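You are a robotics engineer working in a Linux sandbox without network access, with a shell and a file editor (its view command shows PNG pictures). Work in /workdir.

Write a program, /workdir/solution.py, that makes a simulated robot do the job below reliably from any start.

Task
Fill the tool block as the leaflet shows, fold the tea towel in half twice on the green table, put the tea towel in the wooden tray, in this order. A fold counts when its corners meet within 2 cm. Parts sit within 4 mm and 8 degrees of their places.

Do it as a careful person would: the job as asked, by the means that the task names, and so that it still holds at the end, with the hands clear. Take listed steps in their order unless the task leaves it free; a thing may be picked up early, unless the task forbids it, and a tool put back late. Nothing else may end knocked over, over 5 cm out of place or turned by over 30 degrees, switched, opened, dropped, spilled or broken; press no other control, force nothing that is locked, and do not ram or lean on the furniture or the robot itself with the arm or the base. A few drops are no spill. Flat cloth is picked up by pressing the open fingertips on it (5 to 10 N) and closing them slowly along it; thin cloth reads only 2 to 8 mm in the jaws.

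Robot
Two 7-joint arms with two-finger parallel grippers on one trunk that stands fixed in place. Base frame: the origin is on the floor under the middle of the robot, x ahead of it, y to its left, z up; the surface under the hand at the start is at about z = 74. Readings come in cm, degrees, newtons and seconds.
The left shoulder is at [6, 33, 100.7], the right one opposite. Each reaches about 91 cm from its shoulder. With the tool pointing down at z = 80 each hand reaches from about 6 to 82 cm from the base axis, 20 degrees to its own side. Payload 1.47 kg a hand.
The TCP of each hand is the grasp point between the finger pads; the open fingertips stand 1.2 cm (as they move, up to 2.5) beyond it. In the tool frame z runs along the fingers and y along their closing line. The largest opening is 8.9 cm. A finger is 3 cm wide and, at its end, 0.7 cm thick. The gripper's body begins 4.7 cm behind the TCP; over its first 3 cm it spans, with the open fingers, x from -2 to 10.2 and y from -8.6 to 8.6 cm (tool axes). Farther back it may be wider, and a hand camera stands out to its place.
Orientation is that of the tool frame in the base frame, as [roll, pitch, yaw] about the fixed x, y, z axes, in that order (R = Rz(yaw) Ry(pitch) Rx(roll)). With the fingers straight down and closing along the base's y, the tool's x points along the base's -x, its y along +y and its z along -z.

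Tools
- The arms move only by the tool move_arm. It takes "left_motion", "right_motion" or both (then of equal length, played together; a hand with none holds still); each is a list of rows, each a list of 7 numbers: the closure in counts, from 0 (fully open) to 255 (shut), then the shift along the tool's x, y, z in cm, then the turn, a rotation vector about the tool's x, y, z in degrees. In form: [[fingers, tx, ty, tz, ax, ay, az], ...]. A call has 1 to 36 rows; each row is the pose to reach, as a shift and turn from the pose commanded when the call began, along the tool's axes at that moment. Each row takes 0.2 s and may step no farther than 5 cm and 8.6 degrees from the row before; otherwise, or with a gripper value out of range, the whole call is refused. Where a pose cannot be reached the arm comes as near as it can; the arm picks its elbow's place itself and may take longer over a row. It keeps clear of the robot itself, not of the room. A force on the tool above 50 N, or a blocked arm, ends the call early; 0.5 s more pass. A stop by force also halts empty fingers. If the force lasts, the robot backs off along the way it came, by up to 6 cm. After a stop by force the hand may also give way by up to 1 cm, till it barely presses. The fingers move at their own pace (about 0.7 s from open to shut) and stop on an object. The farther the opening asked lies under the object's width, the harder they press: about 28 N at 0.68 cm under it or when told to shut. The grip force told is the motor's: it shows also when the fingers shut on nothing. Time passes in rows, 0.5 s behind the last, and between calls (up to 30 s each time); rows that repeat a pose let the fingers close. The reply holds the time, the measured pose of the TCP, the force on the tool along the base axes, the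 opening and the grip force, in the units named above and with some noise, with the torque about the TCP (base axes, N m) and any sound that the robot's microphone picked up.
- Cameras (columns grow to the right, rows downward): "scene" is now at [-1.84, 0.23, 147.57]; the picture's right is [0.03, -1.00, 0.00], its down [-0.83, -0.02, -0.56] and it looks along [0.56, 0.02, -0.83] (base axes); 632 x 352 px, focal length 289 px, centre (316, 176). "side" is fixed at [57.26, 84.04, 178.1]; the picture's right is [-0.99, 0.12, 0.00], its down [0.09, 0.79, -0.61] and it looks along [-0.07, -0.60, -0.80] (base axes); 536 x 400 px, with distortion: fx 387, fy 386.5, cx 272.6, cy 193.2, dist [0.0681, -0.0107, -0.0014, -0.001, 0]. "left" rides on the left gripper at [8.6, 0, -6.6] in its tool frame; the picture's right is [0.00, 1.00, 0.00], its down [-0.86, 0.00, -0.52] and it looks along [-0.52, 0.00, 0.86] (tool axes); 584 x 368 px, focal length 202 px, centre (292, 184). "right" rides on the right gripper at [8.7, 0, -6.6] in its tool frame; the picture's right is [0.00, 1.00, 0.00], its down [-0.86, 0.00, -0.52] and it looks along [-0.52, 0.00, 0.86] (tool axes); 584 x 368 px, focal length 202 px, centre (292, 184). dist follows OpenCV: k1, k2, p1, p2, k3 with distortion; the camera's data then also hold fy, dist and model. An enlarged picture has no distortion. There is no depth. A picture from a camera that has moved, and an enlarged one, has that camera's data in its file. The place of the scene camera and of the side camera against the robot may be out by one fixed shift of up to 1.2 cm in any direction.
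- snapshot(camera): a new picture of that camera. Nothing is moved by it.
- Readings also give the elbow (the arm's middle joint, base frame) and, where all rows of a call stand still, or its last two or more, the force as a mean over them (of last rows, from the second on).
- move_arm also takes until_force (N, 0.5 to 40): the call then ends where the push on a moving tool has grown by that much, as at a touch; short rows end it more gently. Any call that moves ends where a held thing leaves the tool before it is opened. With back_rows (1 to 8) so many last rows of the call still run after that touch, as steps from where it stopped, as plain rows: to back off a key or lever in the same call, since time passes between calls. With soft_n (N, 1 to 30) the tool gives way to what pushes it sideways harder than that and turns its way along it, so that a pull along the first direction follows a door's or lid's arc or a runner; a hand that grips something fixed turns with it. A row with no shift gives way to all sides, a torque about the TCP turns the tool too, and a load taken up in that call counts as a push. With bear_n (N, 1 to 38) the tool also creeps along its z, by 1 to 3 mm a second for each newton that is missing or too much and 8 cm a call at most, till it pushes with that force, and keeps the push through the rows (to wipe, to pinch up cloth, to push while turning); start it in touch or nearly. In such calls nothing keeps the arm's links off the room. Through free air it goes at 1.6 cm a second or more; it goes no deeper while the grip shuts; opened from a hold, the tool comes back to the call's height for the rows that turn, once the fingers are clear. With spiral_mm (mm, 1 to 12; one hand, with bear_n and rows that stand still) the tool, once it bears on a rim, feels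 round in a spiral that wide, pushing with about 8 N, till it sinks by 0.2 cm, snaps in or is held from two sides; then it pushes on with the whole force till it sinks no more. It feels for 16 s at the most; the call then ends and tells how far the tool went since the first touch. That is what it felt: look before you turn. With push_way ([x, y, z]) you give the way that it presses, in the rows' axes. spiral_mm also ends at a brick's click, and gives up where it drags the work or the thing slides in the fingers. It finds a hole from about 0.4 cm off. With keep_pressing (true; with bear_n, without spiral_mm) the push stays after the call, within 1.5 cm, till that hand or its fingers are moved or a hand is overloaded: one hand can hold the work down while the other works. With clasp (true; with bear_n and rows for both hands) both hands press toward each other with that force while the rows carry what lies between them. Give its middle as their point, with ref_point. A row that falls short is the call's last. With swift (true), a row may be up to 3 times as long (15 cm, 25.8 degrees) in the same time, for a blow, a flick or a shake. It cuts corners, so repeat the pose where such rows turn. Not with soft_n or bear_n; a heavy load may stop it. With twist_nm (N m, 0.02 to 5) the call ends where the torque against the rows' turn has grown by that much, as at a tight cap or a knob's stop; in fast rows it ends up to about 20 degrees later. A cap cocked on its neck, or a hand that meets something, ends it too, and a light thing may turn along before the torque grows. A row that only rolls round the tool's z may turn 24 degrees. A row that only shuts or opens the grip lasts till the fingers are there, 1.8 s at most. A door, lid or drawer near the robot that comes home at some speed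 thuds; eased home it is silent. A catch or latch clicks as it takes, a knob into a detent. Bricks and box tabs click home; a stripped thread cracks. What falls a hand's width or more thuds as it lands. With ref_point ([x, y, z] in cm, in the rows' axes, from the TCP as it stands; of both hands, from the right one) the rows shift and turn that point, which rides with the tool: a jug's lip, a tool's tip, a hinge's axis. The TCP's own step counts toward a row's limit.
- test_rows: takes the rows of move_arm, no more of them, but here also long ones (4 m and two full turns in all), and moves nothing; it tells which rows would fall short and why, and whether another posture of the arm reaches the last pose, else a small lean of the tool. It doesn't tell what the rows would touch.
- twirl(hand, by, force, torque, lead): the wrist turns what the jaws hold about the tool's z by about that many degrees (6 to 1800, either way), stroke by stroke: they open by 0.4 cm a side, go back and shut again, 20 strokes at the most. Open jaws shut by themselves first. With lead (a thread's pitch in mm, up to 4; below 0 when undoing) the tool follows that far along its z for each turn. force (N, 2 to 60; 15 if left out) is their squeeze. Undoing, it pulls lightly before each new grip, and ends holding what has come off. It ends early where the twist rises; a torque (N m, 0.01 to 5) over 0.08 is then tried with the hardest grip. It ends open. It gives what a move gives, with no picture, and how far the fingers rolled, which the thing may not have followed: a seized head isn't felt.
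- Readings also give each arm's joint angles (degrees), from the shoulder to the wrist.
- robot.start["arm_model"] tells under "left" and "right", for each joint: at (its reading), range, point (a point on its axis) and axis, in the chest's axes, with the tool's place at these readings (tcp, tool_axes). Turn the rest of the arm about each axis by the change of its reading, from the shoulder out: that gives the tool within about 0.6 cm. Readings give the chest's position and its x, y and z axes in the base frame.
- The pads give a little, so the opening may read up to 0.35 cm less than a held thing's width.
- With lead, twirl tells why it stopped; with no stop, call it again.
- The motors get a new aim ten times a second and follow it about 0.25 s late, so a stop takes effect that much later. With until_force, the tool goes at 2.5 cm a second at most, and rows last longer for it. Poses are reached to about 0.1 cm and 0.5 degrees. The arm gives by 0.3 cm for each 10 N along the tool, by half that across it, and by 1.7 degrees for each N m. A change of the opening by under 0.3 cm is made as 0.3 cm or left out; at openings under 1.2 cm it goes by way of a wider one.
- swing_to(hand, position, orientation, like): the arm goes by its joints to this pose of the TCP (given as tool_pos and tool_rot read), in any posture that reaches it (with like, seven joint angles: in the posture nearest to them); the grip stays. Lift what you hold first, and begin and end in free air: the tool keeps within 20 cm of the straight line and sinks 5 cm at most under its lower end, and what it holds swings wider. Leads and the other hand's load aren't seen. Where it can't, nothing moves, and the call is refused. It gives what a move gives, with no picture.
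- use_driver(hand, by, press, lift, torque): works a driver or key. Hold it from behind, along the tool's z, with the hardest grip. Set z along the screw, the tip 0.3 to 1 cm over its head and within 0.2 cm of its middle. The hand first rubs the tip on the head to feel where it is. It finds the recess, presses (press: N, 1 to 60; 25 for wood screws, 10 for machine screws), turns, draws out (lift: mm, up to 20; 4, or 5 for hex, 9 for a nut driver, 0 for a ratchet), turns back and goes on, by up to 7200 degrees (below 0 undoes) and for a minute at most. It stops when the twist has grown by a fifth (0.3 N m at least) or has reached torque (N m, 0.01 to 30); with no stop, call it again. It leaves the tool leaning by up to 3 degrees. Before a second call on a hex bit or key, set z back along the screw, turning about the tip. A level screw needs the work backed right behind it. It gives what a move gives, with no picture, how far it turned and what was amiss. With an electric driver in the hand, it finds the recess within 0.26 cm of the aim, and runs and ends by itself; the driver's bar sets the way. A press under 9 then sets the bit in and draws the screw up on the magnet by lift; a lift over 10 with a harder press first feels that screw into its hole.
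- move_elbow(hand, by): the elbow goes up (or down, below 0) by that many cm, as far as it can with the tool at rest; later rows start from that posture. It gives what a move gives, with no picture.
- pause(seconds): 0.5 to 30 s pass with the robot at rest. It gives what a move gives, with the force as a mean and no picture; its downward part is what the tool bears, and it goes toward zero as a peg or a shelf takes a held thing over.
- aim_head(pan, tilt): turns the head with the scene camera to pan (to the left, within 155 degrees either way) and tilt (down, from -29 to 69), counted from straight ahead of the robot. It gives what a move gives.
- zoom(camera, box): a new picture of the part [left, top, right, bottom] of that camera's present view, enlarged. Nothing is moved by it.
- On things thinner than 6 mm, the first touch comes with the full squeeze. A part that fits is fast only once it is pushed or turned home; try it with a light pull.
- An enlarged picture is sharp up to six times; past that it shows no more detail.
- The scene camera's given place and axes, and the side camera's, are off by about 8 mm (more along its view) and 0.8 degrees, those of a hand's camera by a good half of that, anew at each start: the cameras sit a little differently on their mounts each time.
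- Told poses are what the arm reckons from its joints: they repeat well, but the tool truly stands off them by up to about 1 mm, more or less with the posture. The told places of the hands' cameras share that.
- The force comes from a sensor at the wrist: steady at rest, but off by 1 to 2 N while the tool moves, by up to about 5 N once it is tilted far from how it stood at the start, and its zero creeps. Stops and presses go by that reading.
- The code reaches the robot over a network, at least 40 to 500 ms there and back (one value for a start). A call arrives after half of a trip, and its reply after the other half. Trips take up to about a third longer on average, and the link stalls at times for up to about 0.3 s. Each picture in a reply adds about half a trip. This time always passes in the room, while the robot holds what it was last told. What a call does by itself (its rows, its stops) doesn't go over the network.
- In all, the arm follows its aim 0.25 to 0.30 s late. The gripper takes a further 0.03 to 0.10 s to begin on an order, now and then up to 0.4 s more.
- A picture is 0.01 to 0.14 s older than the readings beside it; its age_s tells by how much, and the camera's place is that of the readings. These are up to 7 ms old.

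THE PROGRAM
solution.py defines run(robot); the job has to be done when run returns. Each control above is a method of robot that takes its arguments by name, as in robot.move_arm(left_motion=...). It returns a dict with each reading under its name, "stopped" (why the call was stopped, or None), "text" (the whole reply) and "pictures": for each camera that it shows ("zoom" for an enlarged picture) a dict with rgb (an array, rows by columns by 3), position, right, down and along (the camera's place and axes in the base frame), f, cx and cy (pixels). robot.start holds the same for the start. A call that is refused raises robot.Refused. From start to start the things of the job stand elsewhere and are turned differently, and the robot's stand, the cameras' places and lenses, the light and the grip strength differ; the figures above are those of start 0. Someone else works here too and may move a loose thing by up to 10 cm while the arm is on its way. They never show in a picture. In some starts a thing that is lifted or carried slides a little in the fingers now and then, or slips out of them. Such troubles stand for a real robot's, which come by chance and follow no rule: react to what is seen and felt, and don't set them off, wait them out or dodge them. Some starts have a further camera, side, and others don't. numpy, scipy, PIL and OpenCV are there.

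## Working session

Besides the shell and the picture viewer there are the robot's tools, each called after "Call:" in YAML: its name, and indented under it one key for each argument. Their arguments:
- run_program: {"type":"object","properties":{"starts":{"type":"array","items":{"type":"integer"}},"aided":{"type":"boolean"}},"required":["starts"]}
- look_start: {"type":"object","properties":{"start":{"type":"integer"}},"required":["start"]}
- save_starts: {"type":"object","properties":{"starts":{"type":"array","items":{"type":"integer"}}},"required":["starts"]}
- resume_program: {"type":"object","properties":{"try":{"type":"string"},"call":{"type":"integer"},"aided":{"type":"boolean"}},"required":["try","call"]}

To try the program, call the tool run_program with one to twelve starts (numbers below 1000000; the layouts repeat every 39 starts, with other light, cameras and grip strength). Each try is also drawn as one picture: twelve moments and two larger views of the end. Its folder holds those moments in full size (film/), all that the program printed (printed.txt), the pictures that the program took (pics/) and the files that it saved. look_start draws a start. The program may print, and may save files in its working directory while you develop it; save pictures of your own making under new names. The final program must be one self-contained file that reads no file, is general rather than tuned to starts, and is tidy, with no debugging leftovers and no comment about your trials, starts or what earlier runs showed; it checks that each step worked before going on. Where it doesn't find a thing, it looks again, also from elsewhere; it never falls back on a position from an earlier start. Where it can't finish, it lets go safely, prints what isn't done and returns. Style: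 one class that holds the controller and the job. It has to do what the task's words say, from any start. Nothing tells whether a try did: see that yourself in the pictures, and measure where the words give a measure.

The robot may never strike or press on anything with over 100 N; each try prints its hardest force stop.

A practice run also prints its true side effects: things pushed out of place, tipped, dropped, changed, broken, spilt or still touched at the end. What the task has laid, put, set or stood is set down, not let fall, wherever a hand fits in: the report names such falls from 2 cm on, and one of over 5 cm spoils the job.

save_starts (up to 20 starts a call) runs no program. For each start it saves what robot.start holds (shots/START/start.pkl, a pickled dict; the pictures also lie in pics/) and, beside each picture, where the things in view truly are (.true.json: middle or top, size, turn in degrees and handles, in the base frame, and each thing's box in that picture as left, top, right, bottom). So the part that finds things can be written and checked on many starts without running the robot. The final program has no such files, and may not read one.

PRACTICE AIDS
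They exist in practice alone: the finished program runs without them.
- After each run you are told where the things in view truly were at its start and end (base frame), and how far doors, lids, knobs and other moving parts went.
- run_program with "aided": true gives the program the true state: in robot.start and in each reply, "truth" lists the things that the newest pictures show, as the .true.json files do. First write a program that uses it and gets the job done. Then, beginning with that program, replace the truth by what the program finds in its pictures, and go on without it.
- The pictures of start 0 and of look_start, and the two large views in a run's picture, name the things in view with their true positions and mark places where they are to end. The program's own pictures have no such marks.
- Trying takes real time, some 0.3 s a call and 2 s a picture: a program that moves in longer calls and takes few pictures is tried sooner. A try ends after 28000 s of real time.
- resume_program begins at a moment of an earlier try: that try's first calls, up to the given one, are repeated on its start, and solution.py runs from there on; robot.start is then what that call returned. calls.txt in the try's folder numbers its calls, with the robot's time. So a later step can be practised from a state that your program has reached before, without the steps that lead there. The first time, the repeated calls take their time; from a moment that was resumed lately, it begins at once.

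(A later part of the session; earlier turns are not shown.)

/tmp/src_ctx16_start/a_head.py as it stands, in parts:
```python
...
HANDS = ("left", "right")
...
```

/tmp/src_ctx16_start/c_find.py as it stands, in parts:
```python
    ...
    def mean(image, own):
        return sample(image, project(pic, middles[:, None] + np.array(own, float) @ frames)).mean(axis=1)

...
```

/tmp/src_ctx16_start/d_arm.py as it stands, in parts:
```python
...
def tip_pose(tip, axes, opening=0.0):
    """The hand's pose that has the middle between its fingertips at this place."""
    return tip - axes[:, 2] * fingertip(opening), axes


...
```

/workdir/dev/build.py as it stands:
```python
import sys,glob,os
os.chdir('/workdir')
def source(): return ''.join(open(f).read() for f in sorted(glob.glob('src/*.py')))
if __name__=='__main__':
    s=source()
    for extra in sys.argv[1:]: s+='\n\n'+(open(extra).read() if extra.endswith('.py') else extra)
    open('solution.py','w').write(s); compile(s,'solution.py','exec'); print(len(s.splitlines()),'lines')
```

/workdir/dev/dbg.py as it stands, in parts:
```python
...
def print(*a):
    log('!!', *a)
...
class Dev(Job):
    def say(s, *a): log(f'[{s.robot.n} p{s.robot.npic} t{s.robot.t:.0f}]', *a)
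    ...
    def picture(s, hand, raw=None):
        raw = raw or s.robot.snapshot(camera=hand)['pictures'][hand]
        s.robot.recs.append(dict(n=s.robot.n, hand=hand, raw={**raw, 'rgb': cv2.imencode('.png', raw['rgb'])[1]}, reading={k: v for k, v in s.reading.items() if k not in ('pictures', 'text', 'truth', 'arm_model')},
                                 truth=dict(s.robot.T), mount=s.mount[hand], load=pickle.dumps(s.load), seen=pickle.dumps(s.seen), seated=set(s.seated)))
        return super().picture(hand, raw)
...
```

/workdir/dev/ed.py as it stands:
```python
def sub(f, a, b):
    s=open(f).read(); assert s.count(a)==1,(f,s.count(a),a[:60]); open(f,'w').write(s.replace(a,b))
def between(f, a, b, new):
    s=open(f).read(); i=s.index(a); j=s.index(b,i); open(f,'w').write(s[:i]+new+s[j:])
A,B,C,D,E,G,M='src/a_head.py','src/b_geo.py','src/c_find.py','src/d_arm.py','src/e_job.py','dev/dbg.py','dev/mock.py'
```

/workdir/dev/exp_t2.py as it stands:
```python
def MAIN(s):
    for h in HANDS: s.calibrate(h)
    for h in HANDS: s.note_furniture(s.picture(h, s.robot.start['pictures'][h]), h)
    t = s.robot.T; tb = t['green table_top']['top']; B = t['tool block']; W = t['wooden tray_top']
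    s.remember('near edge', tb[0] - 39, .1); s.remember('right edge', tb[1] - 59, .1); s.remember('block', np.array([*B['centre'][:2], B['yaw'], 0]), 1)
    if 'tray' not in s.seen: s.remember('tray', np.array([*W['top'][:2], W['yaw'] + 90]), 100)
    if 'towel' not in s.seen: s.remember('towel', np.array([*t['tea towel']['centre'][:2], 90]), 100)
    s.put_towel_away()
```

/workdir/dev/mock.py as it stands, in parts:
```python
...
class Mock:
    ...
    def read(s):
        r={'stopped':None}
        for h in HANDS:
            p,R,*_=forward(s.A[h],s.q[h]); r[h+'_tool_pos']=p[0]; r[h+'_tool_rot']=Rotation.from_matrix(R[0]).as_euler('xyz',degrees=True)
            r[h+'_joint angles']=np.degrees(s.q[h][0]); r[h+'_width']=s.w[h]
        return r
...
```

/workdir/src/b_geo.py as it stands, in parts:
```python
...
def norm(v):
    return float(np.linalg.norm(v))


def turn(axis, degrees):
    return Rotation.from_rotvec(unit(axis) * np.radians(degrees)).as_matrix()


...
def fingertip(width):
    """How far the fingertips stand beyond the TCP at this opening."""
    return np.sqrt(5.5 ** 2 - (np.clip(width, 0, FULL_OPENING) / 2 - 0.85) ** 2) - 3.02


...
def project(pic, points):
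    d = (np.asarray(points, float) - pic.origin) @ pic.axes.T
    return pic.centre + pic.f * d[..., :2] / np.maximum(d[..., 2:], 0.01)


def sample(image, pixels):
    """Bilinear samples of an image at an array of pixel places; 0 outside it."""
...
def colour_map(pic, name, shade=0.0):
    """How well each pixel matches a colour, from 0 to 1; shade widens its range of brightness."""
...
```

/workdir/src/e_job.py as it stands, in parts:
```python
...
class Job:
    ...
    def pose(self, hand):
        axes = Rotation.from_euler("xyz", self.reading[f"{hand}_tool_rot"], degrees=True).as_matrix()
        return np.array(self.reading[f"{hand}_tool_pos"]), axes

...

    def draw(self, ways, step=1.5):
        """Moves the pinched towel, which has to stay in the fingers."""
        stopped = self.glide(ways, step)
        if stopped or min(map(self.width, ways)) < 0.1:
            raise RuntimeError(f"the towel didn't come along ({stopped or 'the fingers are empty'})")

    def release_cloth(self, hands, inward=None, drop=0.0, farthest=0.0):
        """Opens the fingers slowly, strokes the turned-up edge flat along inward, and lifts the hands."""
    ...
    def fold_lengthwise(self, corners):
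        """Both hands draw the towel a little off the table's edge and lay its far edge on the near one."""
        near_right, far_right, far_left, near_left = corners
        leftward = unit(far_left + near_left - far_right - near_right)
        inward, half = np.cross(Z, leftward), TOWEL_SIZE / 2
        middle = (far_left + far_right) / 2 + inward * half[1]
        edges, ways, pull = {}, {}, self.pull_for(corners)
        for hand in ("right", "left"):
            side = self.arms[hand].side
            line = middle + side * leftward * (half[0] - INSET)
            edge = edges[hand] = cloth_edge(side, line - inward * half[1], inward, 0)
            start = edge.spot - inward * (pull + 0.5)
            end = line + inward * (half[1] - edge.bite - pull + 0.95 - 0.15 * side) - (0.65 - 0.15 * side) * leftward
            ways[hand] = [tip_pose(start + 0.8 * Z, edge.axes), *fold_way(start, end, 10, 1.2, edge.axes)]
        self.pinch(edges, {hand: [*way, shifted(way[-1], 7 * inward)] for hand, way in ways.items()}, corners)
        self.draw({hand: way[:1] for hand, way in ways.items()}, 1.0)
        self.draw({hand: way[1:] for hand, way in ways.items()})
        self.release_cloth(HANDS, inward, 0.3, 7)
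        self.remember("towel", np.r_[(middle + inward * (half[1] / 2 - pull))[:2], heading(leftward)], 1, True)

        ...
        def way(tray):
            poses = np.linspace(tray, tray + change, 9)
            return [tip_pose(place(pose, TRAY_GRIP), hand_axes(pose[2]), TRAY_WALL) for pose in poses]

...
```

View /workdir/view/a.png

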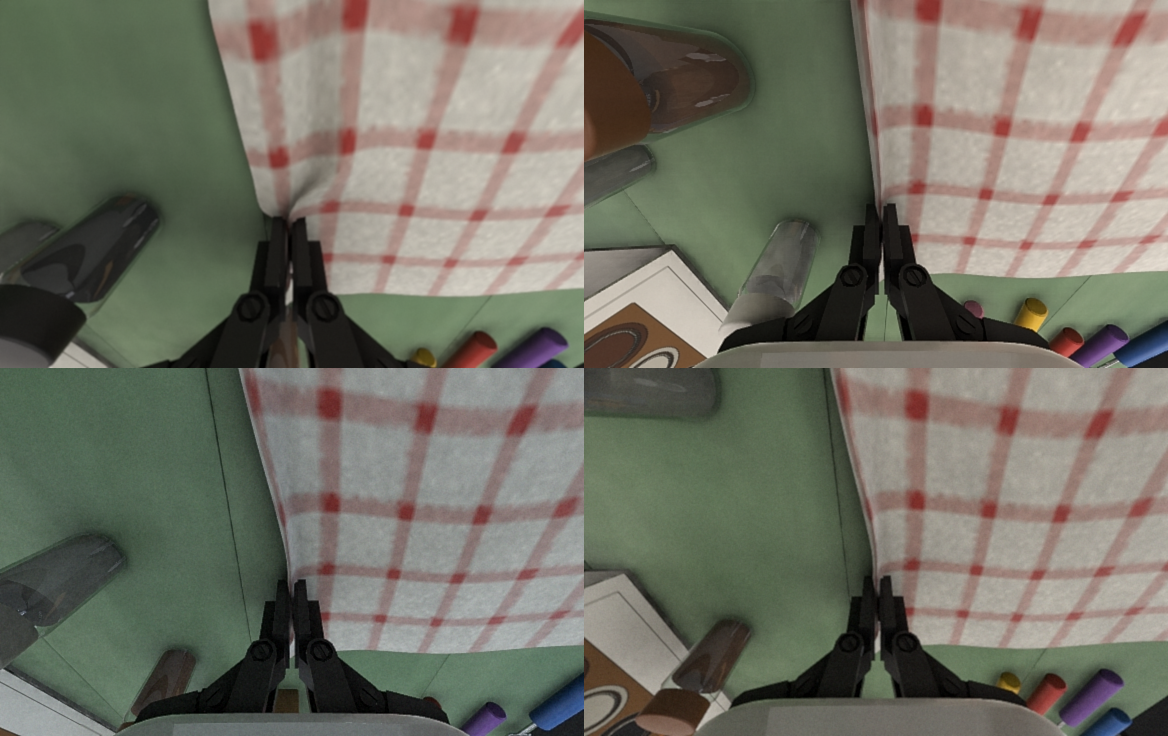

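```bash
cd /workdir; cat > dev/exp_v.py <<'EOF'
class Dev(Dev):
    def pinch(s, edges, *a):
        super().pinch(edges, *a)
        if len(edges) == 2:
            for h, e in edges.items():
                pic = s.picture(h); p, R = s.pose(h); tip = p + R[:, 2] * fingertip(0)
                g = [[sample(colour_map(pic, 'green'), project(pic, np.array([tip - out * e.inward + x * R[:, 0] for x in (2, 2.5, 3, 3.5)]))).mean().round(1) for out in (0.6, 0.9, 1.2, 1.5, 1.8, 2.1, 2.5)]]
                s.say(' RIDGE', h, np.array(g[0]), s.reading[h + '_ft_force'])
    def fold_across(s, c): raise KeyboardInterrupt
_M = MAIN
def MAIN(s):
    try: _M(s)
    except KeyboardInterrupt: pass
EOF
python dev/build.py dev/dbg.py dev/exp_t2.py dev/exp_v.py
```

```text
2296 lines
```

Call:
run_program:
  starts: [27334,27328,23426,27373,27367,23465]
  aided: true

```text
start 27334: the program ran to its end; ended at 55 s after 27 calls; force stops 0; side effects: none; picture: runs/111_start27334/film.png
truly, at the start (base frame, cm): tool block middle [65.9, 32.2, 76.0], turned 109.0 degrees; little spade middle [46.3, 25.1, 74.7], turned 178.0 degrees; little rake middle [36.3, 31.2, 74.7], turned 174.0 degrees; little tamper middle [50.6, 27.9, 74.7], turned 176.0 degrees; little brush middle [40.8, 24.5, 74.7], turned 178.0 degrees; little dibber middle [54.3, 28.2, 74.7], turned 178.0 degrees; gravel vial middle [76.1, 5.0, 77.0], turned -73.0 degrees; sand vial middle [83.4, -3.8, 77.0], turned -116.0 degrees; charcoal vial middle [70.3, 3.6, 77.0], turned 59.0 degrees; chalk vial middle [73.9, -19.2, 77.0], turned -122.0 degrees; bark vial middle [63.3, 13.9, 77.0], turned 174.0 degrees; tea towel middle [49.7, -8.4, 74.1], its own corners [[34.8, -28.9, 74.1],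 [63.0, -29.1, 74.1], [63.9, 11.2, 74.1], [35.7, 11.4, 74.1]], 100% lying open; green table top [71.5, -5.0, 74.0], turned 90.0 degrees; wooden tray top [56.6, -45.0, 74.5], turned 93.0 degrees
truly, at the end (base frame, cm): tool block middle [65.9, 32.2, 76.0], turned 109.0 degrees; little spade middle [46.3, 25.1, 74.7], turned 178.0 degrees; little rake middle [36.3, 31.2, 74.7], turned 174.0 degrees; little tamper middle [50.6, 27.9, 74.7], turned 176.0 degrees; little brush middle [40.8, 24.5, 74.7], turned 178.0 degrees; little dibber middle [54.3, 28.2, 74.7], turned 178.0 degrees; gravel vial middle [76.1, 5.0, 77.0], turned -73.0 degrees; sand vial middle [83.4, -3.8, 77.0], turned -116.0 degrees; charcoal vial middle [70.3, 3.6, 77.0], turned 59.0 degrees; chalk vial middle [73.9, -19.2, 77.0], turned -122.0 degrees; bark vial middle [63.3, 13.9, 77.0], turned 174.0 degrees; tea towel middle [42.7, -8.2, 74.4], its own corners [[35.9, -27.9, 74.1], [35.1, -27.3, 74.9], [35.8, 9.4, 77.3], [39.5, 11.8, 74.1]], 54% lying open; green table top [71.5, -5.0, 74.0], turned 90.0 degrees; wooden tray top [56.6, -45.0, 74.5], turned 93.0 degrees; folded yellow t-shirt middle [56.5, 71.8, 77.1], turned -89.0 degrees; folded yellow t-shirt middle [56.8, 72.2, 75.0], turned -91.0 degrees

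start 27328: the program ran to its end; ended at 58 s after 31 calls; force stops 0; side effects: none; picture: runs/111_start27328/film.png
truly, at the start (base frame, cm): tool block middle [54.7, 36.4, 76.0], turned 87.0 degrees; little spade middle [34.8, 31.3, 74.7], turned -178.0 degrees; little rake middle [25.3, 25.3, 74.7], turned -175.0 degrees; little tamper middle [39.1, 31.6, 74.7], turned 178.0 degrees; little brush middle [30.3, 31.1, 74.7], turned 179.0 degrees; little dibber middle [44.2, 34.0, 74.7], turned -176.0 degrees; gravel vial middle [55.7, 19.5, 77.0], turned -126.0 degrees; sand vial middle [57.0, -8.2, 77.0], turned 152.0 degrees; charcoal vial middle [77.1, 5.2, 77.0], turned 165.0 degrees; chalk vial middle [57.0, -2.1, 77.1], turned -64.0 degrees; bark vial middle [40.7, 20.3, 77.0], turned -8.0 degrees; tea towel middle [41.7, -4.6, 74.1], its own corners [[25.5, -24.0, 74.1], [53.6, -26.0, 74.1], [57.2, 13.9, 74.1], [29.2, 16.2, 74.1]], 100% lying open; green table top [61.5, 0.0, 74.0], turned 90.0 degrees; wooden tray top [47.4, -43.9, 74.5], turned 110.0 degrees
truly, at the end (base frame, cm): tool block middle [54.7, 36.4, 76.0], turned 87.0 degrees; little spade middle [34.8, 31.3, 74.7], turned -178.0 degrees; little rake middle [25.3, 25.3, 74.7], turned -175.0 degrees; little tamper middle [39.1, 31.6, 74.7], turned 178.0 degrees; little brush middle [30.3, 31.1, 74.7], turned 179.0 degrees; little dibber middle [44.2, 34.0, 74.7], turned -176.0 degrees; gravel vial middle [55.7, 19.5, 77.0], turned -126.0 degrees; sand vial middle [57.0, -8.2, 77.0], turned 152.0 degrees; charcoal vial middle [77.1, 5.2, 77.0], turned 165.0 degrees; chalk vial middle [57.3, -2.3, 77.0], turned -57.0 degrees; bark vial middle [40.7, 20.3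, 77.0], turned -8.0 degrees; tea towel middle [38.0, -4.7, 74.3], its own corners [[29.2, -24.4, 74.1], [29.5, -24.3, 75.0], [32.9, 15.1, 74.7], [33.9, 15.6, 74.1]], 52% lying open; green table top [61.5, 0.0, 74.0], turned 90.0 degrees; wooden tray top [47.4, -43.9, 74.5], turned 110.0 degrees; folded yellow t-shirt middle [46.5, 76.8, 77.1], turned -89.0 degrees; folded yellow t-shirt middle [46.8, 77.2, 75.0], turned -91.0 degrees

start 23426: the program ran to its end; ended at 474 s after 206 calls; force stops 0; side effects: none; picture: runs/111_start23426/film.png
truly, at the start (base frame, cm): tool block middle [57.7, 21.3, 76.0], turned -81.0 degrees; little spade middle [34.8, 18.0, 74.7], turned -179.0 degrees; little rake middle [26.1, 20.1, 74.7], turned 175.0 degrees; little tamper middle [39.8, 19.4, 74.7], turned 172.0 degrees; little brush middle [30.9, 18.0, 74.7], turned 178.0 degrees; little dibber middle [45.8, 19.2, 74.7], turned -167.0 degrees; gravel vial middle [41.9, 6.4, 77.0], turned 57.0 degrees; sand vial middle [58.5, -13.9, 77.0], turned 145.0 degrees; charcoal vial middle [59.0, -28.1, 77.0], turned -125.0 degrees; chalk vial middle [56.2, -7.5, 77.0], turned 77.0 degrees; bark vial middle [71.6, -18.3, 77.0], turned 84.0 degrees; tea towel middle [39.7, -18.4, 74.1], its own corners [[24.9, -38.9, 74.1], [53.0, -39.1, 74.1], [53.9, 1.2, 74.1], [25.7, 1.4, 74.1]], 100% lying open; green table top [61.5, -15.0, 74.0], turned 90.0 degrees; wooden tray top [41.6, -56.6, 74.5], turned 75.0 degrees
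truly, at the end (base frame, cm): tool block middle [57.7, 21.3, 76.0], turned -81.0 degrees; little spade middle [34.8, 18.0, 74.7], turned -179.0 degrees; little rake middle [26.1, 20.1, 74.7], turned 175.0 degrees; little tamper middle [39.8, 19.4, 74.7], turned 172.0 degrees; little brush middle [30.9, 18.0, 74.7], turned 178.0 degrees; little dibber middle [45.8, 19.2, 74.7], turned -167.0 degrees; gravel vial middle [41.9, 6.4, 77.0], turned 57.0 degrees; sand vial middle [58.5, -13.9, 77.0], turned 145.0 degrees; charcoal vial middle [59.0, -28.1, 77.0], turned -125.0 degrees; chalk vial middle [56.4, -7.5, 77.0], turned 75.0 degrees; bark vial middle [71.6, -18.3, 77.0], turned 84.0 degrees; tea towel middle [39.7, -18.4, 74.1], its own corners [[24.9, -38.9, 74.1], [53.0, -39.1, 74.1], [53.9, 1.2, 74.1], [25.7, 1.4, 74.1]], 100% lying open; green table top [61.5, -15.0, 74.0], turned 90.0 degrees; wooden tray top [41.6, -56.6, 74.5], turned 75.0 degrees; wooden tray middle [41.6, -56.6, 75.4], turned -105.0 degrees; tool block leaflet middle [84.1, 7.9, 87.3], turned -97.0 degrees

start 27373: the program ran to its end; ended at 54 s after 27 calls; force stops 0; side effects: none; picture: runs/111_start27373/film.png
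truly, at the start (base frame, cm): tool block middle [65.9, 32.2, 76.0], turned 109.0 degrees; little spade middle [46.3, 25.1, 74.7], turned 178.0 degrees; little rake middle [36.3, 31.2, 74.7], turned 174.0 degrees; little tamper middle [50.6, 27.9, 74.7], turned 176.0 degrees; little brush middle [40.8, 24.5, 74.7], turned 178.0 degrees; little dibber middle [54.3, 28.2, 74.7], turned 179.0 degrees; gravel vial middle [76.1, 5.1, 77.0], turned -73.0 degrees; sand vial middle [83.4, -3.8, 77.0], turned -116.0 degrees; charcoal vial middle [70.3, 3.6, 77.0], turned 59.0 degrees; chalk vial middle [73.9, -19.2, 77.0], turned -122.0 degrees; bark vial middle [63.2, 14.0, 77.0], turned 174.0 degrees; tea towel middle [49.7, -8.4, 74.1], its own corners [[34.9, -28.8, 74.1], [63.0, -29.1, 74.1], [63.9, 11.2, 74.1], [35.7, 11.4, 74.1]], 100% lying open; green table top [71.5, -5.0, 74.0], turned 90.0 degrees; wooden tray top [56.7, -44.9, 74.5], turned 93.0 degrees; wooden tray middle [56.7, -44.9, 75.4], turned -87.0 degrees
truly, at the end (base frame, cm): tool block middle [65.9, 32.2, 76.0], turned 109.0 degrees; little spade middle [46.3, 25.1, 74.7], turned 178.0 degrees; little rake middle [36.3, 31.2, 74.7], turned 174.0 degrees; little tamper middle [50.6, 27.9, 74.7], turned 176.0 degrees; little brush middle [40.8, 24.5, 74.7], turned 178.0 degrees; little dibber middle [54.3, 28.2, 74.7], turned 179.0 degrees; gravel vial middle [76.1, 5.1, 77.0], turned -73.0 degrees; sand vial middle [83.4, -3.8, 77.0], turned -116.0 degrees; charcoal vial middle [70.3, 3.6, 77.0], turned 59.0 degrees; chalk vial middle [73.9, -19.2, 77.0], turned -122.0 degrees; bark vial middle [63.2, 14.0, 77.0], turned 174.0 degrees; tea towel middle [43.4, -8.7, 74.3], its own corners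 [[35.9, -29.1, 74.1], [36.1, -28.5, 74.9], [37.5, 11.0, 74.6], [37.7, 11.2, 74.1]], 52% lying open; green table top [71.5, -5.0, 74.0], turned 90.0 degrees; wooden tray top [56.7, -44.9, 74.5], turned 93.0 degrees; folded yellow t-shirt middle [56.5, 71.8, 77.1], turned -89.0 degrees; folded yellow t-shirt middle [56.8, 72.2, 75.0], turned -91.0 degrees

start 27367: the program ran to its end; ended at 53 s after 25 calls; force stops 0; side effects: none; picture: runs/111_start27367/film.png
truly, at the start (base frame, cm): tool block middle [54.7, 36.4, 76.0], turned 87.0 degrees; little spade middle [34.8, 31.3, 74.7], turned -178.0 degrees; little rake middle [25.3, 25.3, 74.7], turned -175.0 degrees; little tamper middle [39.1, 31.6, 74.7], turned 178.0 degrees; little brush middle [30.3, 31.1, 74.7], turned 179.0 degrees; little dibber middle [44.2, 34.0, 74.7], turned -176.0 degrees; gravel vial middle [55.7, 19.5, 77.0], turned -126.0 degrees; sand vial middle [57.0, -8.2, 77.0], turned 152.0 degrees; charcoal vial middle [77.1, 5.2, 77.0], turned 165.0 degrees; chalk vial middle [57.0, -2.1, 77.1], turned -64.0 degrees; bark vial middle [40.7, 20.2, 77.0], turned -8.0 degrees; tea towel middle [41.7, -4.6, 74.1], its own corners [[25.5, -24.0, 74.1], [53.6, -26.0, 74.1], [57.3, 13.9, 74.1], [29.2, 16.2, 74.1]], 100% lying open; green table top [61.5, 0.0, 74.0], turned 90.0 degrees; wooden tray top [47.3, -43.9, 74.5], turned 110.0 degrees
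truly, at the end (base frame, cm): tool block middle [54.7, 36.4, 76.0], turned 87.0 degrees; little spade middle [34.8, 31.3, 74.7], turned -178.0 degrees; little rake middle [25.3, 25.3, 74.7], turned -175.0 degrees; little tamper middle [39.1, 31.6, 74.7], turned 178.0 degrees; little brush middle [30.3, 31.1, 74.7], turned 179.0 degrees; little dibber middle [44.2, 34.0, 74.7], turned -176.0 degrees; gravel vial middle [55.7, 19.5, 77.0], turned -126.0 degrees; sand vial middle [57.5, -8.3, 77.0], turned 151.0 degrees; charcoal vial middle [77.1, 5.2, 77.0], turned 165.0 degrees; chalk vial middle [60.8, -3.3, 75.5], turned -86.0 degrees; bark vial middle [40.7, 20.2, 77.0], turned -8.0 degrees; tea towel middle [37.4, -4.6, 74.3], its own corners [[29.7, -24.1, 74.2], [29.0, -23.8, 75.0], [32.2, 14.6, 74.1], [33.7, 15.6, 74.1]], 54% lying open; green table top [61.5, 0.0, 74.0], turned 90.0 degrees; wooden tray top [47.3, -43.9, 74.5], turned 110.0 degrees; folded yellow t-shirt middle [46.5, 76.8, 77.1], turned -89.0 degrees; folded yellow t-shirt middle [46.8, 77.2, 75.0], turned -91.0 degrees

start 23465: the program ran to its end; ended at 53 s after 25 calls; force stops 0; side effects: none; picture: runs/111_start23465/film.png
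truly, at the start (base frame, cm): tool block middle [57.7, 21.3, 76.0], turned -81.0 degrees; little spade middle [34.8, 18.0, 74.7], turned -179.0 degrees; little rake middle [26.1, 20.1, 74.7], turned 175.0 degrees; little tamper middle [39.8, 19.4, 74.7], turned 172.0 degrees; little brush middle [30.9, 18.0, 74.7], turned 178.0 degrees; little dibber middle [45.8, 19.2, 74.7], turned -167.0 degrees; gravel vial middle [41.9, 6.4, 77.0], turned 57.0 degrees; sand vial middle [58.5, -13.9, 77.0], turned 145.0 degrees; charcoal vial middle [59.0, -28.1, 77.0], turned -125.0 degrees; chalk vial middle [56.2, -7.5, 77.0], turned 77.0 degrees; bark vial middle [71.6, -18.3, 77.0], turned 84.0 degrees; tea towel middle [39.7, -18.4, 74.1], its own corners [[24.9, -38.9, 74.1], [53.0, -39.1, 74.1], [53.9, 1.2, 74.1], [25.7, 1.4, 74.1]], 100% lying open; green table top [61.5, -15.0, 74.0], turned 90.0 degrees; wooden tray top [41.6, -56.6, 74.5], turned 75.0 degrees; wooden tray middle [41.6, -56.6, 75.4], turned -105.0 degrees
truly, at the end (base frame, cm): tool block middle [57.7, 21.3, 76.0], turned -81.0 degrees; little spade middle [34.8, 18.0, 74.7], turned -179.0 degrees; little rake middle [26.1, 20.1, 74.7], turned 175.0 degrees; little tamper middle [39.8, 19.4, 74.7], turned 172.0 degrees; little brush middle [30.9, 18.0, 74.7], turned 178.0 degrees; little dibber middle [45.8, 19.2, 74.7], turned -167.0 degrees; gravel vial middle [41.9, 6.4, 77.0], turned 57.0 degrees; sand vial middle [58.5, -13.9, 77.0], turned 145.0 degrees; charcoal vial middle [59.0, -28.1, 77.0], turned -125.0 degrees; chalk vial middle [56.9, -7.7, 77.0], turned 77.0 degrees; bark vial middle [71.6, -18.3, 77.0], turned 84.0 degrees; tea towel middle [36.7, -18.8, 74.3], its own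 corners [[29.4, -39.2, 74.1], [29.6, -38.9, 74.9], [30.3, 0.7, 74.7], [31.1, 1.1, 74.1]], 54% lying open; green table top [61.5, -15.0, 74.0], turned 90.0 degrees; wooden tray top [41.6, -56.6, 74.5], turned 75.0 degrees; folded yellow t-shirt middle [46.5, 61.8, 77.1], turned -89.0 degrees; folded yellow t-shirt middle [46.8, 62.2, 75.0], turned -91.0 degrees
```

```bash
cd /workdir; for d in runs/111_*; do echo $d; grep "RIDGE\|drawn\|folds 1\|pinch\|!!" $d/log.txt | head -8 | cut -c1-200; done
```

```text
runs/111_start23426
[14 p4 t22]  pinch [] [5.51, 5.51]
!! Trying again: something is in the way of the fingers.
[24 p6 t45]  pinch [] [5.51, 5.51]
!! Trying again: something is in the way of the fingers.
[34 p8 t69]  pinch [] [5.48, 5.51]
!! Trying again: something is in the way of the fingers.
[44 p10 t92]  pinch [] [5.51, 5.51]
!! Trying again: something is in the way of the fingers.
runs/111_start23465
[14 p4 t29]  pinch [] [0.24, 0.24]
[15 p5 t29]  RIDGE right [0.9 1.  1.  1.  1.  1.  1. ] [0.5, -0.3, 6.1]
[16 p6 t29]  RIDGE left [0.5 1.  1.  1.  1.  1.  1. ] [0.0, 0.0, 6.2]
[17 p6 t31]  drawn [4.3 0.1 4.3 0. ] 6.2 T [-1.1, 0.7]
[25 p7 t53] towel folds 1 sides [14.3 41.  14.5 39.8] err [ 0.   0.5 -0.6 -0. ] miss [0.2 0.3 0.8] [-0.8 -0.4  0.6]
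runs/111_start27328
!! Trying again: the towel lies askew.
[20 p7 t34]  pinch [] [0.24, 0.24]
[21 p8 t34]  RIDGE right [1. 1. 1. 1. 1. 1. 1.] [-0.1, 0.5, 6.7]
[22 p9 t34]  RIDGE left [0.8 1.  1.  1.  1.  1.  1. ] [0.2, -0.5, 6.7]
[23 p9 t37]  drawn [ 3.7 -0.3  3.8 -0.3] 6.1 T [-0.6, 0.8]
[31 p10 t58] towel folds 1 sides [14.2 41.5 14.3 40. ] err [-0.2  0.3 -0.7  0.1] miss [0.3 0.1 0.9] [-1.  -0.5  0.6]
runs/111_start27334
[12 p4 t27]  pinch [] [0.25, 0.29]
[13 p5 t27]  RIDGE right [1. 1. 1. 1. 1. 1. 1.] [0.2, 0.4, 5.9]
[14 p6 t27]  RIDGE left [0.  0.  0.  0.  0.7 1.  1. ] [0.4, -1.4, 6.7]
[15 p6 t28]  drawn [1.  0.4 2.  0.3] 3.1 T [-2.7, 2.8]
[23 p7 t51] towel folds 1 sides [14.3 40.8 15.4 37.3] err [-0.4  0.1 -4.8 -2.3] miss [-0.8  0.6  0.8] [-3.7 -2.4  3.2]
!! Trying again: the towel lies askew.
[25 p8 t53] towel folds 1 sides [14.3 40.8 15.2 37.3] err [-0.4  0.1 -4.5 -2.3] miss [-0.8  0.6  0.8] [-3.7 -2.4  3.2]
!! Trying again: the towel lies askew.
runs/111_start27367
[14 p4 t29]  pinch [] [0.23, 0.23]
[15 p5 t29]  RIDGE right [1. 1. 1. 1. 1. 1. 1.] [-0.2, 0.8, 6.5]
[16 p6 t29]  RIDGE left [0.  0.  0.  0.  0.2 1.  1. ] [-0.3, -0.8, 6.9]
[17 p6 t32]  drawn [ 3.7 -0.1  4.3 -0.2] 6.0 T [-2.6, 2.9]
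[25 p7 t53] towel folds 1 sides [14.4 40.9 14.  39.7] err [-0.6  0.  -1.5 -0.1] miss [-0.7  0.3  0.8] [-1.5 -1.   0. ]
runs/111_start27373
[16 p4 t30]  pinch [] [0.23, 0.23]
[17 p5 t30]  RIDGE right [1. 1. 1. 1. 1. 1. 1.] [-0.1, 0.3, 7.1]
[18 p6 t30]  RIDGE left [0.8 1.  1.  1.  1.  1.  1. ] [0.7, 0.0, 6.9]
[19 p6 t32]  drawn [0.9 0.1 0.9 0.1] 3.1 T [-0.5, 0.6]
[27 p7 t54] towel folds 1 sides [14.  40.8 14.3 39.8] err [-0.   0.4  0.1 -0.1] miss [0.2 0.6 0.8] [-0.2 -0.2  0.5]
```

```bash
cd /workdir; python - <<'EOF'
exec(open('dev/ed.py').read())
sub(E,'''    def draw(self, ways, step=1.5):
''','''    def holds_ridge(self, hand, edge):
        """Whether the fingers hold a ridge instead of the towel's edge, which then lies flat beyond them."""
        pic, (position, axes) = self.picture(hand), self.pose(hand)
        beside = np.linspace((2, 0, fingertip(0)), (3.5, 0, fingertip(0)), 6)
        return sample(colour_map(pic, "green"), project(pic, position + beside @ axes.T - 1.3 * edge.inward)).max() < 0.5

    def draw(self, ways, step=1.5):
''')
sub(E,'''        self.draw({hand: way[:1] for hand, way in ways.items()}, 1.0)
''','''        if self.failures["ridge"] < 3 and any(self.holds_ridge(hand, edge) for hand, edge in edges.items()):
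            self.failures["ridge"] += 1
            self.draw({hand: [tip_pose(edge.spot - 0.5 * inward + Z, edge.axes)] for hand, edge in edges.items()})
            self.release_cloth(HANDS, -inward, 0.3, 4)
            raise RuntimeError("the fingers took a ridge of cloth, not the edge")
        self.draw({hand: way[:1] for hand, way in ways.items()}, 1.0)
''')
EOF
awk 'length>120' src/e_job.py; python dev/build.py dev/dbg.py dev/exp_t2.py dev/exp_v.py
```

```text
        return sample(colour_map(pic, "green"), project(pic, position + beside @ axes.T - 1.3 * edge.inward)).max() < 0.5
2307 lines
```

Call:
run_program:
  starts: [27334,27367]
  aided: true

```text
start 27334: the program ran to its end; ended at 51 s after 25 calls; force stops 0; side effects: none; picture: runs/112_start27334/film.png
truly, at the start (base frame, cm): tool block middle [65.9, 32.2, 76.0], turned 109.0 degrees; little spade middle [46.3, 25.1, 74.7], turned 178.0 degrees; little rake middle [36.3, 31.2, 74.7], turned 174.0 degrees; little tamper middle [50.6, 27.9, 74.7], turned 176.0 degrees; little brush middle [40.8, 24.5, 74.7], turned 178.0 degrees; little dibber middle [54.3, 28.2, 74.7], turned 178.0 degrees; gravel vial middle [76.1, 5.0, 77.0], turned -73.0 degrees; sand vial middle [83.4, -3.8, 77.0], turned -116.0 degrees; charcoal vial middle [70.3, 3.6, 77.0], turned 59.0 degrees; chalk vial middle [73.9, -19.2, 77.0], turned -122.0 degrees; bark vial middle [63.3, 13.9, 77.0], turned 174.0 degrees; tea towel middle [49.7, -8.4, 74.1], its own corners [[34.8, -28.9, 74.1], [63.0, -29.1, 74.1], [63.9, 11.2, 74.1], [35.7, 11.4, 74.1]], 100% lying open; green table top [71.5, -5.0, 74.0], turned 90.0 degrees; wooden tray top [56.6, -45.0, 74.5], turned 93.0 degrees
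truly, at the end (base frame, cm): tool block middle [65.9, 32.2, 76.0], turned 109.0 degrees; little spade middle [46.3, 25.1, 74.7], turned 178.0 degrees; little rake middle [36.3, 31.2, 74.7], turned 174.0 degrees; little tamper middle [50.6, 27.9, 74.7], turned 176.0 degrees; little brush middle [40.8, 24.5, 74.7], turned 178.0 degrees; little dibber middle [54.3, 28.2, 74.7], turned 178.0 degrees; gravel vial middle [76.1, 5.0, 77.0], turned -73.0 degrees; sand vial middle [83.4, -3.8, 77.0], turned -116.0 degrees; charcoal vial middle [70.3, 3.6, 77.0], turned 59.0 degrees; chalk vial middle [73.9, -19.2, 77.0], turned -122.0 degrees; bark vial middle [63.3, 13.9, 77.0], turned 174.0 degrees; tea towel middle [43.3, -8.7, 74.3], its own corners [[35.7, -29.0, 74.1], [35.9, -28.6, 74.9], [37.4, 11.0, 74.6], [38.0, 11.2, 74.1]], 52% lying open; green table top [71.5, -5.0, 74.0], turned 90.0 degrees; wooden tray top [56.6, -45.0, 74.5], turned 93.0 degrees; folded yellow t-shirt middle [56.5, 71.8, 77.1], turned -89.0 degrees; folded yellow t-shirt middle [56.8, 72.2, 75.0], turned -91.0 degrees

start 27367: the program ran to its end; ended at 92 s after 45 calls; force stops 0; side effects: none; picture: runs/112_start27367/film.png
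truly, at the start (base frame, cm): tool block middle [54.7, 36.4, 76.0], turned 87.0 degrees; little spade middle [34.8, 31.3, 74.7], turned -178.0 degrees; little rake middle [25.3, 25.3, 74.7], turned -175.0 degrees; little tamper middle [39.1, 31.6, 74.7], turned 178.0 degrees; little brush middle [30.3, 31.1, 74.7], turned 179.0 degrees; little dibber middle [44.2, 34.0, 74.7], turned -176.0 degrees; gravel vial middle [55.7, 19.5, 77.0], turned -126.0 degrees; sand vial middle [57.0, -8.2, 77.0], turned 152.0 degrees; charcoal vial middle [77.1, 5.2, 77.0], turned 165.0 degrees; chalk vial middle [57.0, -2.1, 77.1], turned -64.0 degrees; bark vial middle [40.7, 20.2, 77.0], turned -8.0 degrees; tea towel middle [41.7, -4.6, 74.1], its own corners [[25.5, -24.0, 74.1], [53.6, -26.0, 74.1], [57.3, 13.9, 74.1], [29.2, 16.2, 74.1]], 100% lying open; green table top [61.5, 0.0, 74.0], turned 90.0 degrees; wooden tray top [47.3, -43.9, 74.5], turned 110.0 degrees
truly, at the end (base frame, cm): tool block middle [54.7, 36.4, 76.0], turned 87.0 degrees; little spade middle [34.8, 31.3, 74.7], turned -178.0 degrees; little rake middle [25.3, 25.3, 74.7], turned -175.0 degrees; little tamper middle [39.1, 31.6, 74.7], turned 178.0 degrees; little brush middle [30.3, 31.1, 74.7], turned 179.0 degrees; little dibber middle [44.2, 34.0, 74.7], turned -176.0 degrees; gravel vial middle [55.7, 19.5, 77.0], turned -126.0 degrees; sand vial middle [57.0, -8.2, 77.0], turned 152.0 degrees; charcoal vial middle [77.1, 5.2, 77.0], turned 165.0 degrees; chalk vial middle [56.7, -2.0, 77.0], turned -66.0 degrees; bark vial middle [40.7, 20.2, 77.0], turned -8.0 degrees; tea towel middle [37.2, -4.9, 74.3], its own corners [[28.7, -24.7, 74.1], [28.4, -23.7, 75.1], [31.1, 14.3, 74.5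], [33.2, 15.1, 74.1]], 52% lying open; green table top [61.5, 0.0, 74.0], turned 90.0 degrees; wooden tray top [47.3, -43.9, 74.5], turned 110.0 degrees; folded yellow t-shirt middle [46.5, 76.8, 77.1], turned -89.0 degrees; folded yellow t-shirt middle [46.8, 77.2, 75.0], turned -91.0 degrees
```

```bash
cd /workdir; for d in runs/112_*; do echo $d; grep "RIDGE\|drawn\|folds\|pinch\|!!" $d/log.txt | head -24 | cut -c1-200; done
```

```text
runs/112_start27334
[6 p3 t7] towel folds 0 sides [28.  39.8 28.  39.8] err [ 0.1  0.5 -0.1  0.3  0.2 -0.3  0.4 -0.1]
[12 p4 t27]  pinch [] [0.25, 0.25]
[13 p5 t27]  RIDGE right [1. 1. 1. 1. 1. 1. 1.] [0.8, -0.5, 6.6]
[14 p6 t27]  RIDGE left [0.8 1.  1.  1.  1.  1.  1. ] [-0.8, 0.4, 7.0]
[17 p8 t29]  drawn [0.9 0.2 1.1 0.2] 3.0 T [-0.9, 0.7]
[25 p9 t51] towel folds 1 sides [14.3 41.1 14.5 39.8] err [-0.1  0.3 -0.4 -0.1] miss [0.2 0.4 0.8] [-0.6 -0.2  0.5]
runs/112_start27367
[6 p3 t7] towel folds 0 sides [28.4 39.5 28.1 39.8] err [-0.3  0.4 -0.   0.2 -0.1 -0.3 -0.  -0.2]
[14 p4 t30]  pinch [] [0.23, 0.23]
[15 p5 t30]  RIDGE right [1. 1. 1. 1. 1. 1. 1.] [-0.6, 0.3, 6.8]
[16 p6 t30]  RIDGE left [0.  0.  0.  0.  0.2 1.  1. ] [0.4, 0.1, 7.3]
[19 p8 t33]  drawn [-0.3  0.   0.   0. ] 1.4 T [-2.5, 2.8]
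!! Trying again: the fingers took a ridge of cloth, not the edge.
[26 p9 t48] towel folds 0 sides [28.1 38.2 27.6 39.7] err [-0.2  0.3 -0.3 -0.  -0.4  0.4 -0.3 -0.2]
[32 p10 t67]  pinch [] [0.23, 0.29]
[33 p11 t67]  RIDGE right [0.2 0.8 1.  1.  1.  1.  1. ] [-0.2, 0.0, 6.5]
[34 p12 t67]  RIDGE left [0.  0.2 0.5 0.5 0.8 1.  1. ] [-0.4, 0.9, 7.9]
[37 p14 t70]  drawn [ 2.  -0.4  1.5 -0.4] 4.2 T [0.3, 0.1]
[45 p15 t91] towel folds 1 sides [14.1 41.2 14.8 39.6] err [-0.1  0.1 -2.  -0.2] miss [-0.3  1.   1. ] [-2.1 -0.8  0.4]
```

```bash
cd /workdir; python - <<'EOF'
import pickle,json,glob,numpy as np
for i in range(39):
    T={}
    for f in glob.glob(f'shots/{i}/pics/*.true.json'):
        d=json.load(open(f)); d=d if isinstance(d,list) else d.get('things',d)
        for t in d: T[t['name']]=t
    if 'tea towel' not in T: continue
    c=np.array(T['tea towel']['own_corners'])[:,:2]
    line=np.linspace(c[1],c[2],20); line=np.vstack([line,np.linspace(c[3],c[2],20)])
    dm=min(np.linalg.norm(line-np.array(t['centre'][:2]),axis=1).min() for n,t in T.items() if 'vial' in n)
    print(i,round(dm,1),end='; ')
EOF
cat > dev/exp_w.py <<'EOF'
def pinch_pose(edge, opening):
    gap = max(opening, 1.2)
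    tilt = np.clip(np.arcsin(edge.step / (gap + 0.7)), -0.26, 0.26)
    tip = edge.spot - edge.inward * gap / 2 + Z * (gap / 2 + 0.7) * np.sin(tilt)
    return tip_pose(tip, turn(np.cross(edge.inward, Z), np.degrees(tilt)) @ edge.axes, gap)
class Dev(Dev):
    def pinch(s, edges, *a):
        if len(edges) == 2 and not s.failures['towel']: edges['left'].step, edges['right'].step = -0.1, -0.04
        super().pinch(edges, *a)
EOF
python - <<'EOF'
import os; os.chdir('/workdir')
exec(open('dev/ed.py').read())
sub(E,'''        beside = np.linspace((2, 0, fingertip(0)), (3.5, 0, fingertip(0)), 6)
        return sample(colour_map(pic, "green"), project(pic, position + beside @ axes.T - 1.3 * edge.inward)).max() < 0.5
''','''        beyond = position + np.linspace((2, 0, fingertip(0)), (3.5, 0, fingertip(0)), 6) @ axes.T - 1.2 * edge.inward
        return sample(colour_map(pic, "green"), project(pic, beyond)).mean() < 0.7
''')
EOF
python dev/build.py dev/dbg.py dev/exp_t2.py dev/exp_v.py dev/exp_w.py
```

```text
0 8.4; 1 5.7; 2 4.8; 3 3.2; 4 6.4; 5 4.2; 6 5.6; 7 5.0; 8 3.5; 9 5.7; 10 4.7; 11 6.2; 12 2.9; 13 1.3; 14 3.4; 15 4.0; 16 4.5; 17 7.0; 18 5.3; 19 4.3; 20 5.5; 21 4.4; 22 4.9; 23 4.4; 24 3.7; 25 2.1; 26 2.5; 27 3.7; 28 1.5; 29 4.4; 30 5.0; 31 4.9; 32 3.5; 33 3.8; 34 2.9; 35 2.8; 36 3.6; 37 4.9; 38 5.6; 2318 lines
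```

Call:
run_program:
  starts: [31239,31243,31250,31256]
  aided: true

```text
start 31239: the program ran to its end; ended at 54 s after 29 calls; force stops 0; side effects: none; picture: runs/113_start31239/film.png
truly, at the start (base frame, cm): tool block middle [59.6, 33.7, 76.0], turned 89.0 degrees; little spade middle [41.1, 30.8, 74.7], turned -174.0 degrees; little rake middle [29.5, 25.2, 74.7], turned -180.0 degrees; little tamper middle [45.3, 33.1, 74.7], turned -180.0 degrees; little brush middle [35.3, 31.6, 74.7], turned 179.0 degrees; little dibber middle [50.7, 32.6, 74.7], turned 167.0 degrees; gravel vial middle [66.4, 6.8, 77.0], turned 146.0 degrees; sand vial middle [83.0, -2.7, 77.0], turned 166.0 degrees; charcoal vial middle [67.6, -9.2, 77.0], turned -148.0 degrees; chalk vial middle [84.6, 5.7, 77.0], turned 20.0 degrees; bark vial middle [64.6, 16.8, 77.0], turned -86.0 degrees; tea towel middle [42.8, -4.6, 74.1], its own corners [[28.8, -25.6, 74.1], [56.9, -24.7, 74.1], [56.2, 15.5, 74.1], [28.1, 14.6, 74.1]], 100% lying open; green table top [66.5, 0.0, 74.0], turned 90.0 degrees; wooden tray top [58.4, -40.9, 74.5], turned 70.0 degrees; wooden tray middle [58.4, -40.9, 75.4], turned -110.0 degrees
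truly, at the end (base frame, cm): tool block middle [59.6, 33.7, 76.0], turned 89.0 degrees; little spade middle [41.1, 30.8, 74.7], turned -174.0 degrees; little rake middle [29.5, 25.2, 74.7], turned -180.0 degrees; little tamper middle [45.3, 33.1, 74.7], turned -180.0 degrees; little brush middle [35.3, 31.6, 74.7], turned 179.0 degrees; little dibber middle [50.7, 32.6, 74.7], turned 167.0 degrees; gravel vial middle [66.4, 6.8, 77.0], turned 146.0 degrees; sand vial middle [83.0, -2.7, 77.0], turned 166.0 degrees; charcoal vial middle [67.6, -9.2, 77.0], turned -148.0 degrees; chalk vial middle [84.6, 5.7, 77.0], turned 20.0 degrees; bark vial middle [64.6, 16.8, 77.0], turned -86.0 degrees; tea towel middle [37.5, -5.5, 74.3], its own corners [[31.1, -26.1, 74.1], [31.2, -25.8, 74.4], [30.3, 13.8, 74.5], [30.7, 14.0, 74.1]], 53% lying open; green table top [66.5, 0.0, 74.0], turned 90.0 degrees; wooden tray top [58.4, -40.9, 74.5], turned 70.0 degrees; folded yellow t-shirt middle [51.5, 76.8, 77.1], turned -89.0 degrees; folded yellow t-shirt middle [51.8, 77.2, 75.0], turned -91.0 degrees

start 31243: the program ran to its end; ended at 97 s after 45 calls; force stops 0; side effects: none; picture: runs/113_start31243/film.png
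truly, at the start (base frame, cm): tool block middle [54.5, 37.8, 76.0], turned 87.0 degrees; little spade middle [34.8, 27.3, 74.7], turned -178.0 degrees; little rake middle [26.6, 23.7, 74.7], turned 172.0 degrees; little tamper middle [40.1, 21.5, 74.7], turned -173.0 degrees; little brush middle [31.1, 26.4, 74.7], turned -180.0 degrees; little dibber middle [45.2, 22.4, 74.7], turned -173.0 degrees; gravel vial middle [67.9, 1.4, 77.0], turned -177.0 degrees; sand vial middle [57.4, -9.7, 77.0], turned -55.0 degrees; charcoal vial middle [62.7, -11.6, 77.0], turned -173.0 degrees; chalk vial middle [59.9, 7.2, 77.0], turned 33.0 degrees; bark vial middle [61.5, -2.4, 77.0], turned -97.0 degrees; tea towel middle [37.3, -9.1, 74.1], its own corners [[23.1, -30.0, 74.1], [51.3, -29.3, 74.1], [50.8, 10.9, 74.1], [22.7, 10.3, 74.1]], 100% lying open; green table top [61.5, -5.0, 74.0], turned 90.0 degrees; wooden tray top [39.9, -47.5, 74.5], turned 107.0 degrees
truly, at the end (base frame, cm): tool block middle [54.5, 37.8, 76.0], turned 87.0 degrees; little spade middle [34.8, 27.3, 74.7], turned -178.0 degrees; little rake middle [26.6, 23.7, 74.7], turned 172.0 degrees; little tamper middle [40.1, 21.5, 74.7], turned -173.0 degrees; little brush middle [31.1, 26.4, 74.7], turned -180.0 degrees; little dibber middle [45.2, 22.4, 74.7], turned -173.0 degrees; gravel vial middle [67.9, 1.4, 77.0], turned -177.0 degrees; sand vial middle [57.4, -9.7, 77.0], turned -55.0 degrees; charcoal vial middle [62.7, -11.6, 77.0], turned -173.0 degrees; chalk vial middle [59.9, 7.2, 77.0], turned 33.0 degrees; bark vial middle [61.5, -2.4, 77.0], turned -97.0 degrees; tea towel middle [35.2, -10.0, 74.3], its own corners [[28.7, -30.6, 74.1], [28.9, -29.8, 75.1], [28.1, 9.2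, 74.8], [28.8, 9.7, 74.1]], 53% lying open; green table top [61.5, -5.0, 74.0], turned 90.0 degrees; wooden tray top [39.9, -47.5, 74.5], turned 107.0 degrees; folded yellow t-shirt middle [46.5, 71.8, 77.1], turned -89.0 degrees; folded yellow t-shirt middle [46.8, 72.2, 75.0], turned -91.0 degrees

start 31250: the program ran to its end; ended at 57 s after 29 calls; force stops 0; side effects: none; picture: runs/113_start31250/film.png
truly, at the start (base frame, cm): tool block middle [61.7, 39.0, 76.0], turned 101.0 degrees; little spade middle [40.5, 30.5, 74.7], turned -180.0 degrees; little rake middle [30.1, 37.1, 74.7], turned -176.0 degrees; little tamper middle [44.3, 29.8, 74.7], turned -177.0 degrees; little brush middle [35.9, 29.6, 74.7], turned -179.0 degrees; little dibber middle [51.9, 31.9, 74.7], turned -177.0 degrees; gravel vial middle [64.1, 1.5, 77.0], turned -94.0 degrees; sand vial middle [65.2, -19.1, 77.0], turned -141.0 degrees; charcoal vial middle [79.8, -10.2, 77.0], turned -64.0 degrees; chalk vial middle [69.9, -1.9, 77.0], turned -22.0 degrees; bark vial middle [67.7, 16.5, 77.0], turned -131.0 degrees; tea towel middle [44.1, -1.5, 74.1], its own corners [[29.5, -22.1, 74.1], [57.6, -22.0, 74.1], [58.1, 18.2, 74.1], [29.9, 18.2, 74.1]], 100% lying open; green table top [66.5, 0.0, 74.0], turned 90.0 degrees; wooden tray top [45.1, -39.1, 74.5], turned 111.0 degrees
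truly, at the end (base frame, cm): tool block middle [61.7, 39.0, 76.0], turned 101.0 degrees; little spade middle [40.5, 30.5, 74.7], turned -180.0 degrees; little rake middle [30.1, 37.1, 74.7], turned -176.0 degrees; little tamper middle [44.3, 29.8, 74.7], turned -177.0 degrees; little brush middle [35.9, 29.6, 74.7], turned -179.0 degrees; little dibber middle [51.9, 31.9, 74.7], turned -177.0 degrees; gravel vial middle [64.1, 1.5, 77.0], turned -94.0 degrees; sand vial middle [65.2, -19.1, 77.0], turned -141.0 degrees; charcoal vial middle [79.8, -10.2, 77.0], turned -64.0 degrees; chalk vial middle [69.9, -1.9, 77.0], turned -22.0 degrees; bark vial middle [67.7, 16.5, 77.0], turned -131.0 degrees; tea towel middle [36.7, -2.1, 74.4], its own corners [[30.5, -22.5, 74.1], [30.6, -21.9, 75.8], [28.9, 16.9, 74.7], [31.4, 17.8, 74.1]], 53% lying open; green table top [66.5, 0.0, 74.0], turned 90.0 degrees; wooden tray top [45.1, -39.1, 74.5], turned 111.0 degrees; folded yellow t-shirt middle [51.5, 76.8, 77.1], turned -89.0 degrees; folded yellow t-shirt middle [51.8, 77.2, 75.0], turned -91.0 degrees

start 31256: the program ran to its end; ended at 60 s after 27 calls; force stops 0; side effects: none; picture: runs/113_start31256/film.png
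truly, at the start (base frame, cm): tool block middle [60.4, 34.0, 76.0], turned 89.0 degrees; little spade middle [41.3, 24.9, 74.7], turned 177.0 degrees; little rake middle [29.7, 31.9, 74.7], turned -178.0 degrees; little tamper middle [47.7, 32.5, 74.7], turned 180.0 degrees; little brush middle [35.5, 21.5, 74.7], turned 180.0 degrees; little dibber middle [51.9, 24.8, 74.7], turned -178.0 degrees; gravel vial middle [63.9, -0.9, 77.0], turned -85.0 degrees; sand vial middle [77.4, -3.0, 77.0], turned -58.0 degrees; charcoal vial middle [64.5, -13.1, 77.0], turned 17.0 degrees; chalk vial middle [76.5, 9.6, 77.0], turned 17.0 degrees; bark vial middle [69.5, 9.4, 77.0], turned 97.0 degrees; tea towel middle [42.7, -6.4, 74.1], its own corners [[26.8, -26.0, 74.1], [54.9, -27.7, 74.1], [57.9, 12.4, 74.1], [29.8, 14.1, 74.1]], 100% lying open; green table top [66.5, -5.0, 74.0], turned 90.0 degrees; wooden tray top [48.5, -48.0, 74.5], turned 84.0 degrees
truly, at the end (base frame, cm): tool block middle [60.4, 34.0, 76.0], turned 89.0 degrees; little spade middle [41.3, 24.9, 74.7], turned 177.0 degrees; little rake middle [29.7, 31.9, 74.7], turned -178.0 degrees; little tamper middle [47.7, 32.5, 74.7], turned 180.0 degrees; little brush middle [35.5, 21.5, 74.7], turned 180.0 degrees; little dibber middle [51.9, 24.8, 74.7], turned -178.0 degrees; gravel vial middle [63.9, -0.9, 77.0], turned -85.0 degrees; sand vial middle [77.4, -3.0, 77.0], turned -58.0 degrees; charcoal vial middle [64.5, -13.1, 77.0], turned 17.0 degrees; chalk vial middle [76.5, 9.6, 77.0], turned 17.0 degrees; bark vial middle [69.5, 9.4, 77.0], turned 97.0 degrees; tea towel middle [38.6, -6.3, 74.3], its own corners [[30.2, -26.1, 74.1], [30.0, -25.3, 75.0], [32.4, 13.1, 74.1], [34.6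, 13.8, 74.1]], 52% lying open; green table top [66.5, -5.0, 74.0], turned 90.0 degrees; wooden tray top [48.5, -48.0, 74.5], turned 84.0 degrees; folded yellow t-shirt middle [51.5, 71.8, 77.1], turned -89.0 degrees; folded yellow t-shirt middle [51.8, 72.2, 75.0], turned -91.0 degrees
```

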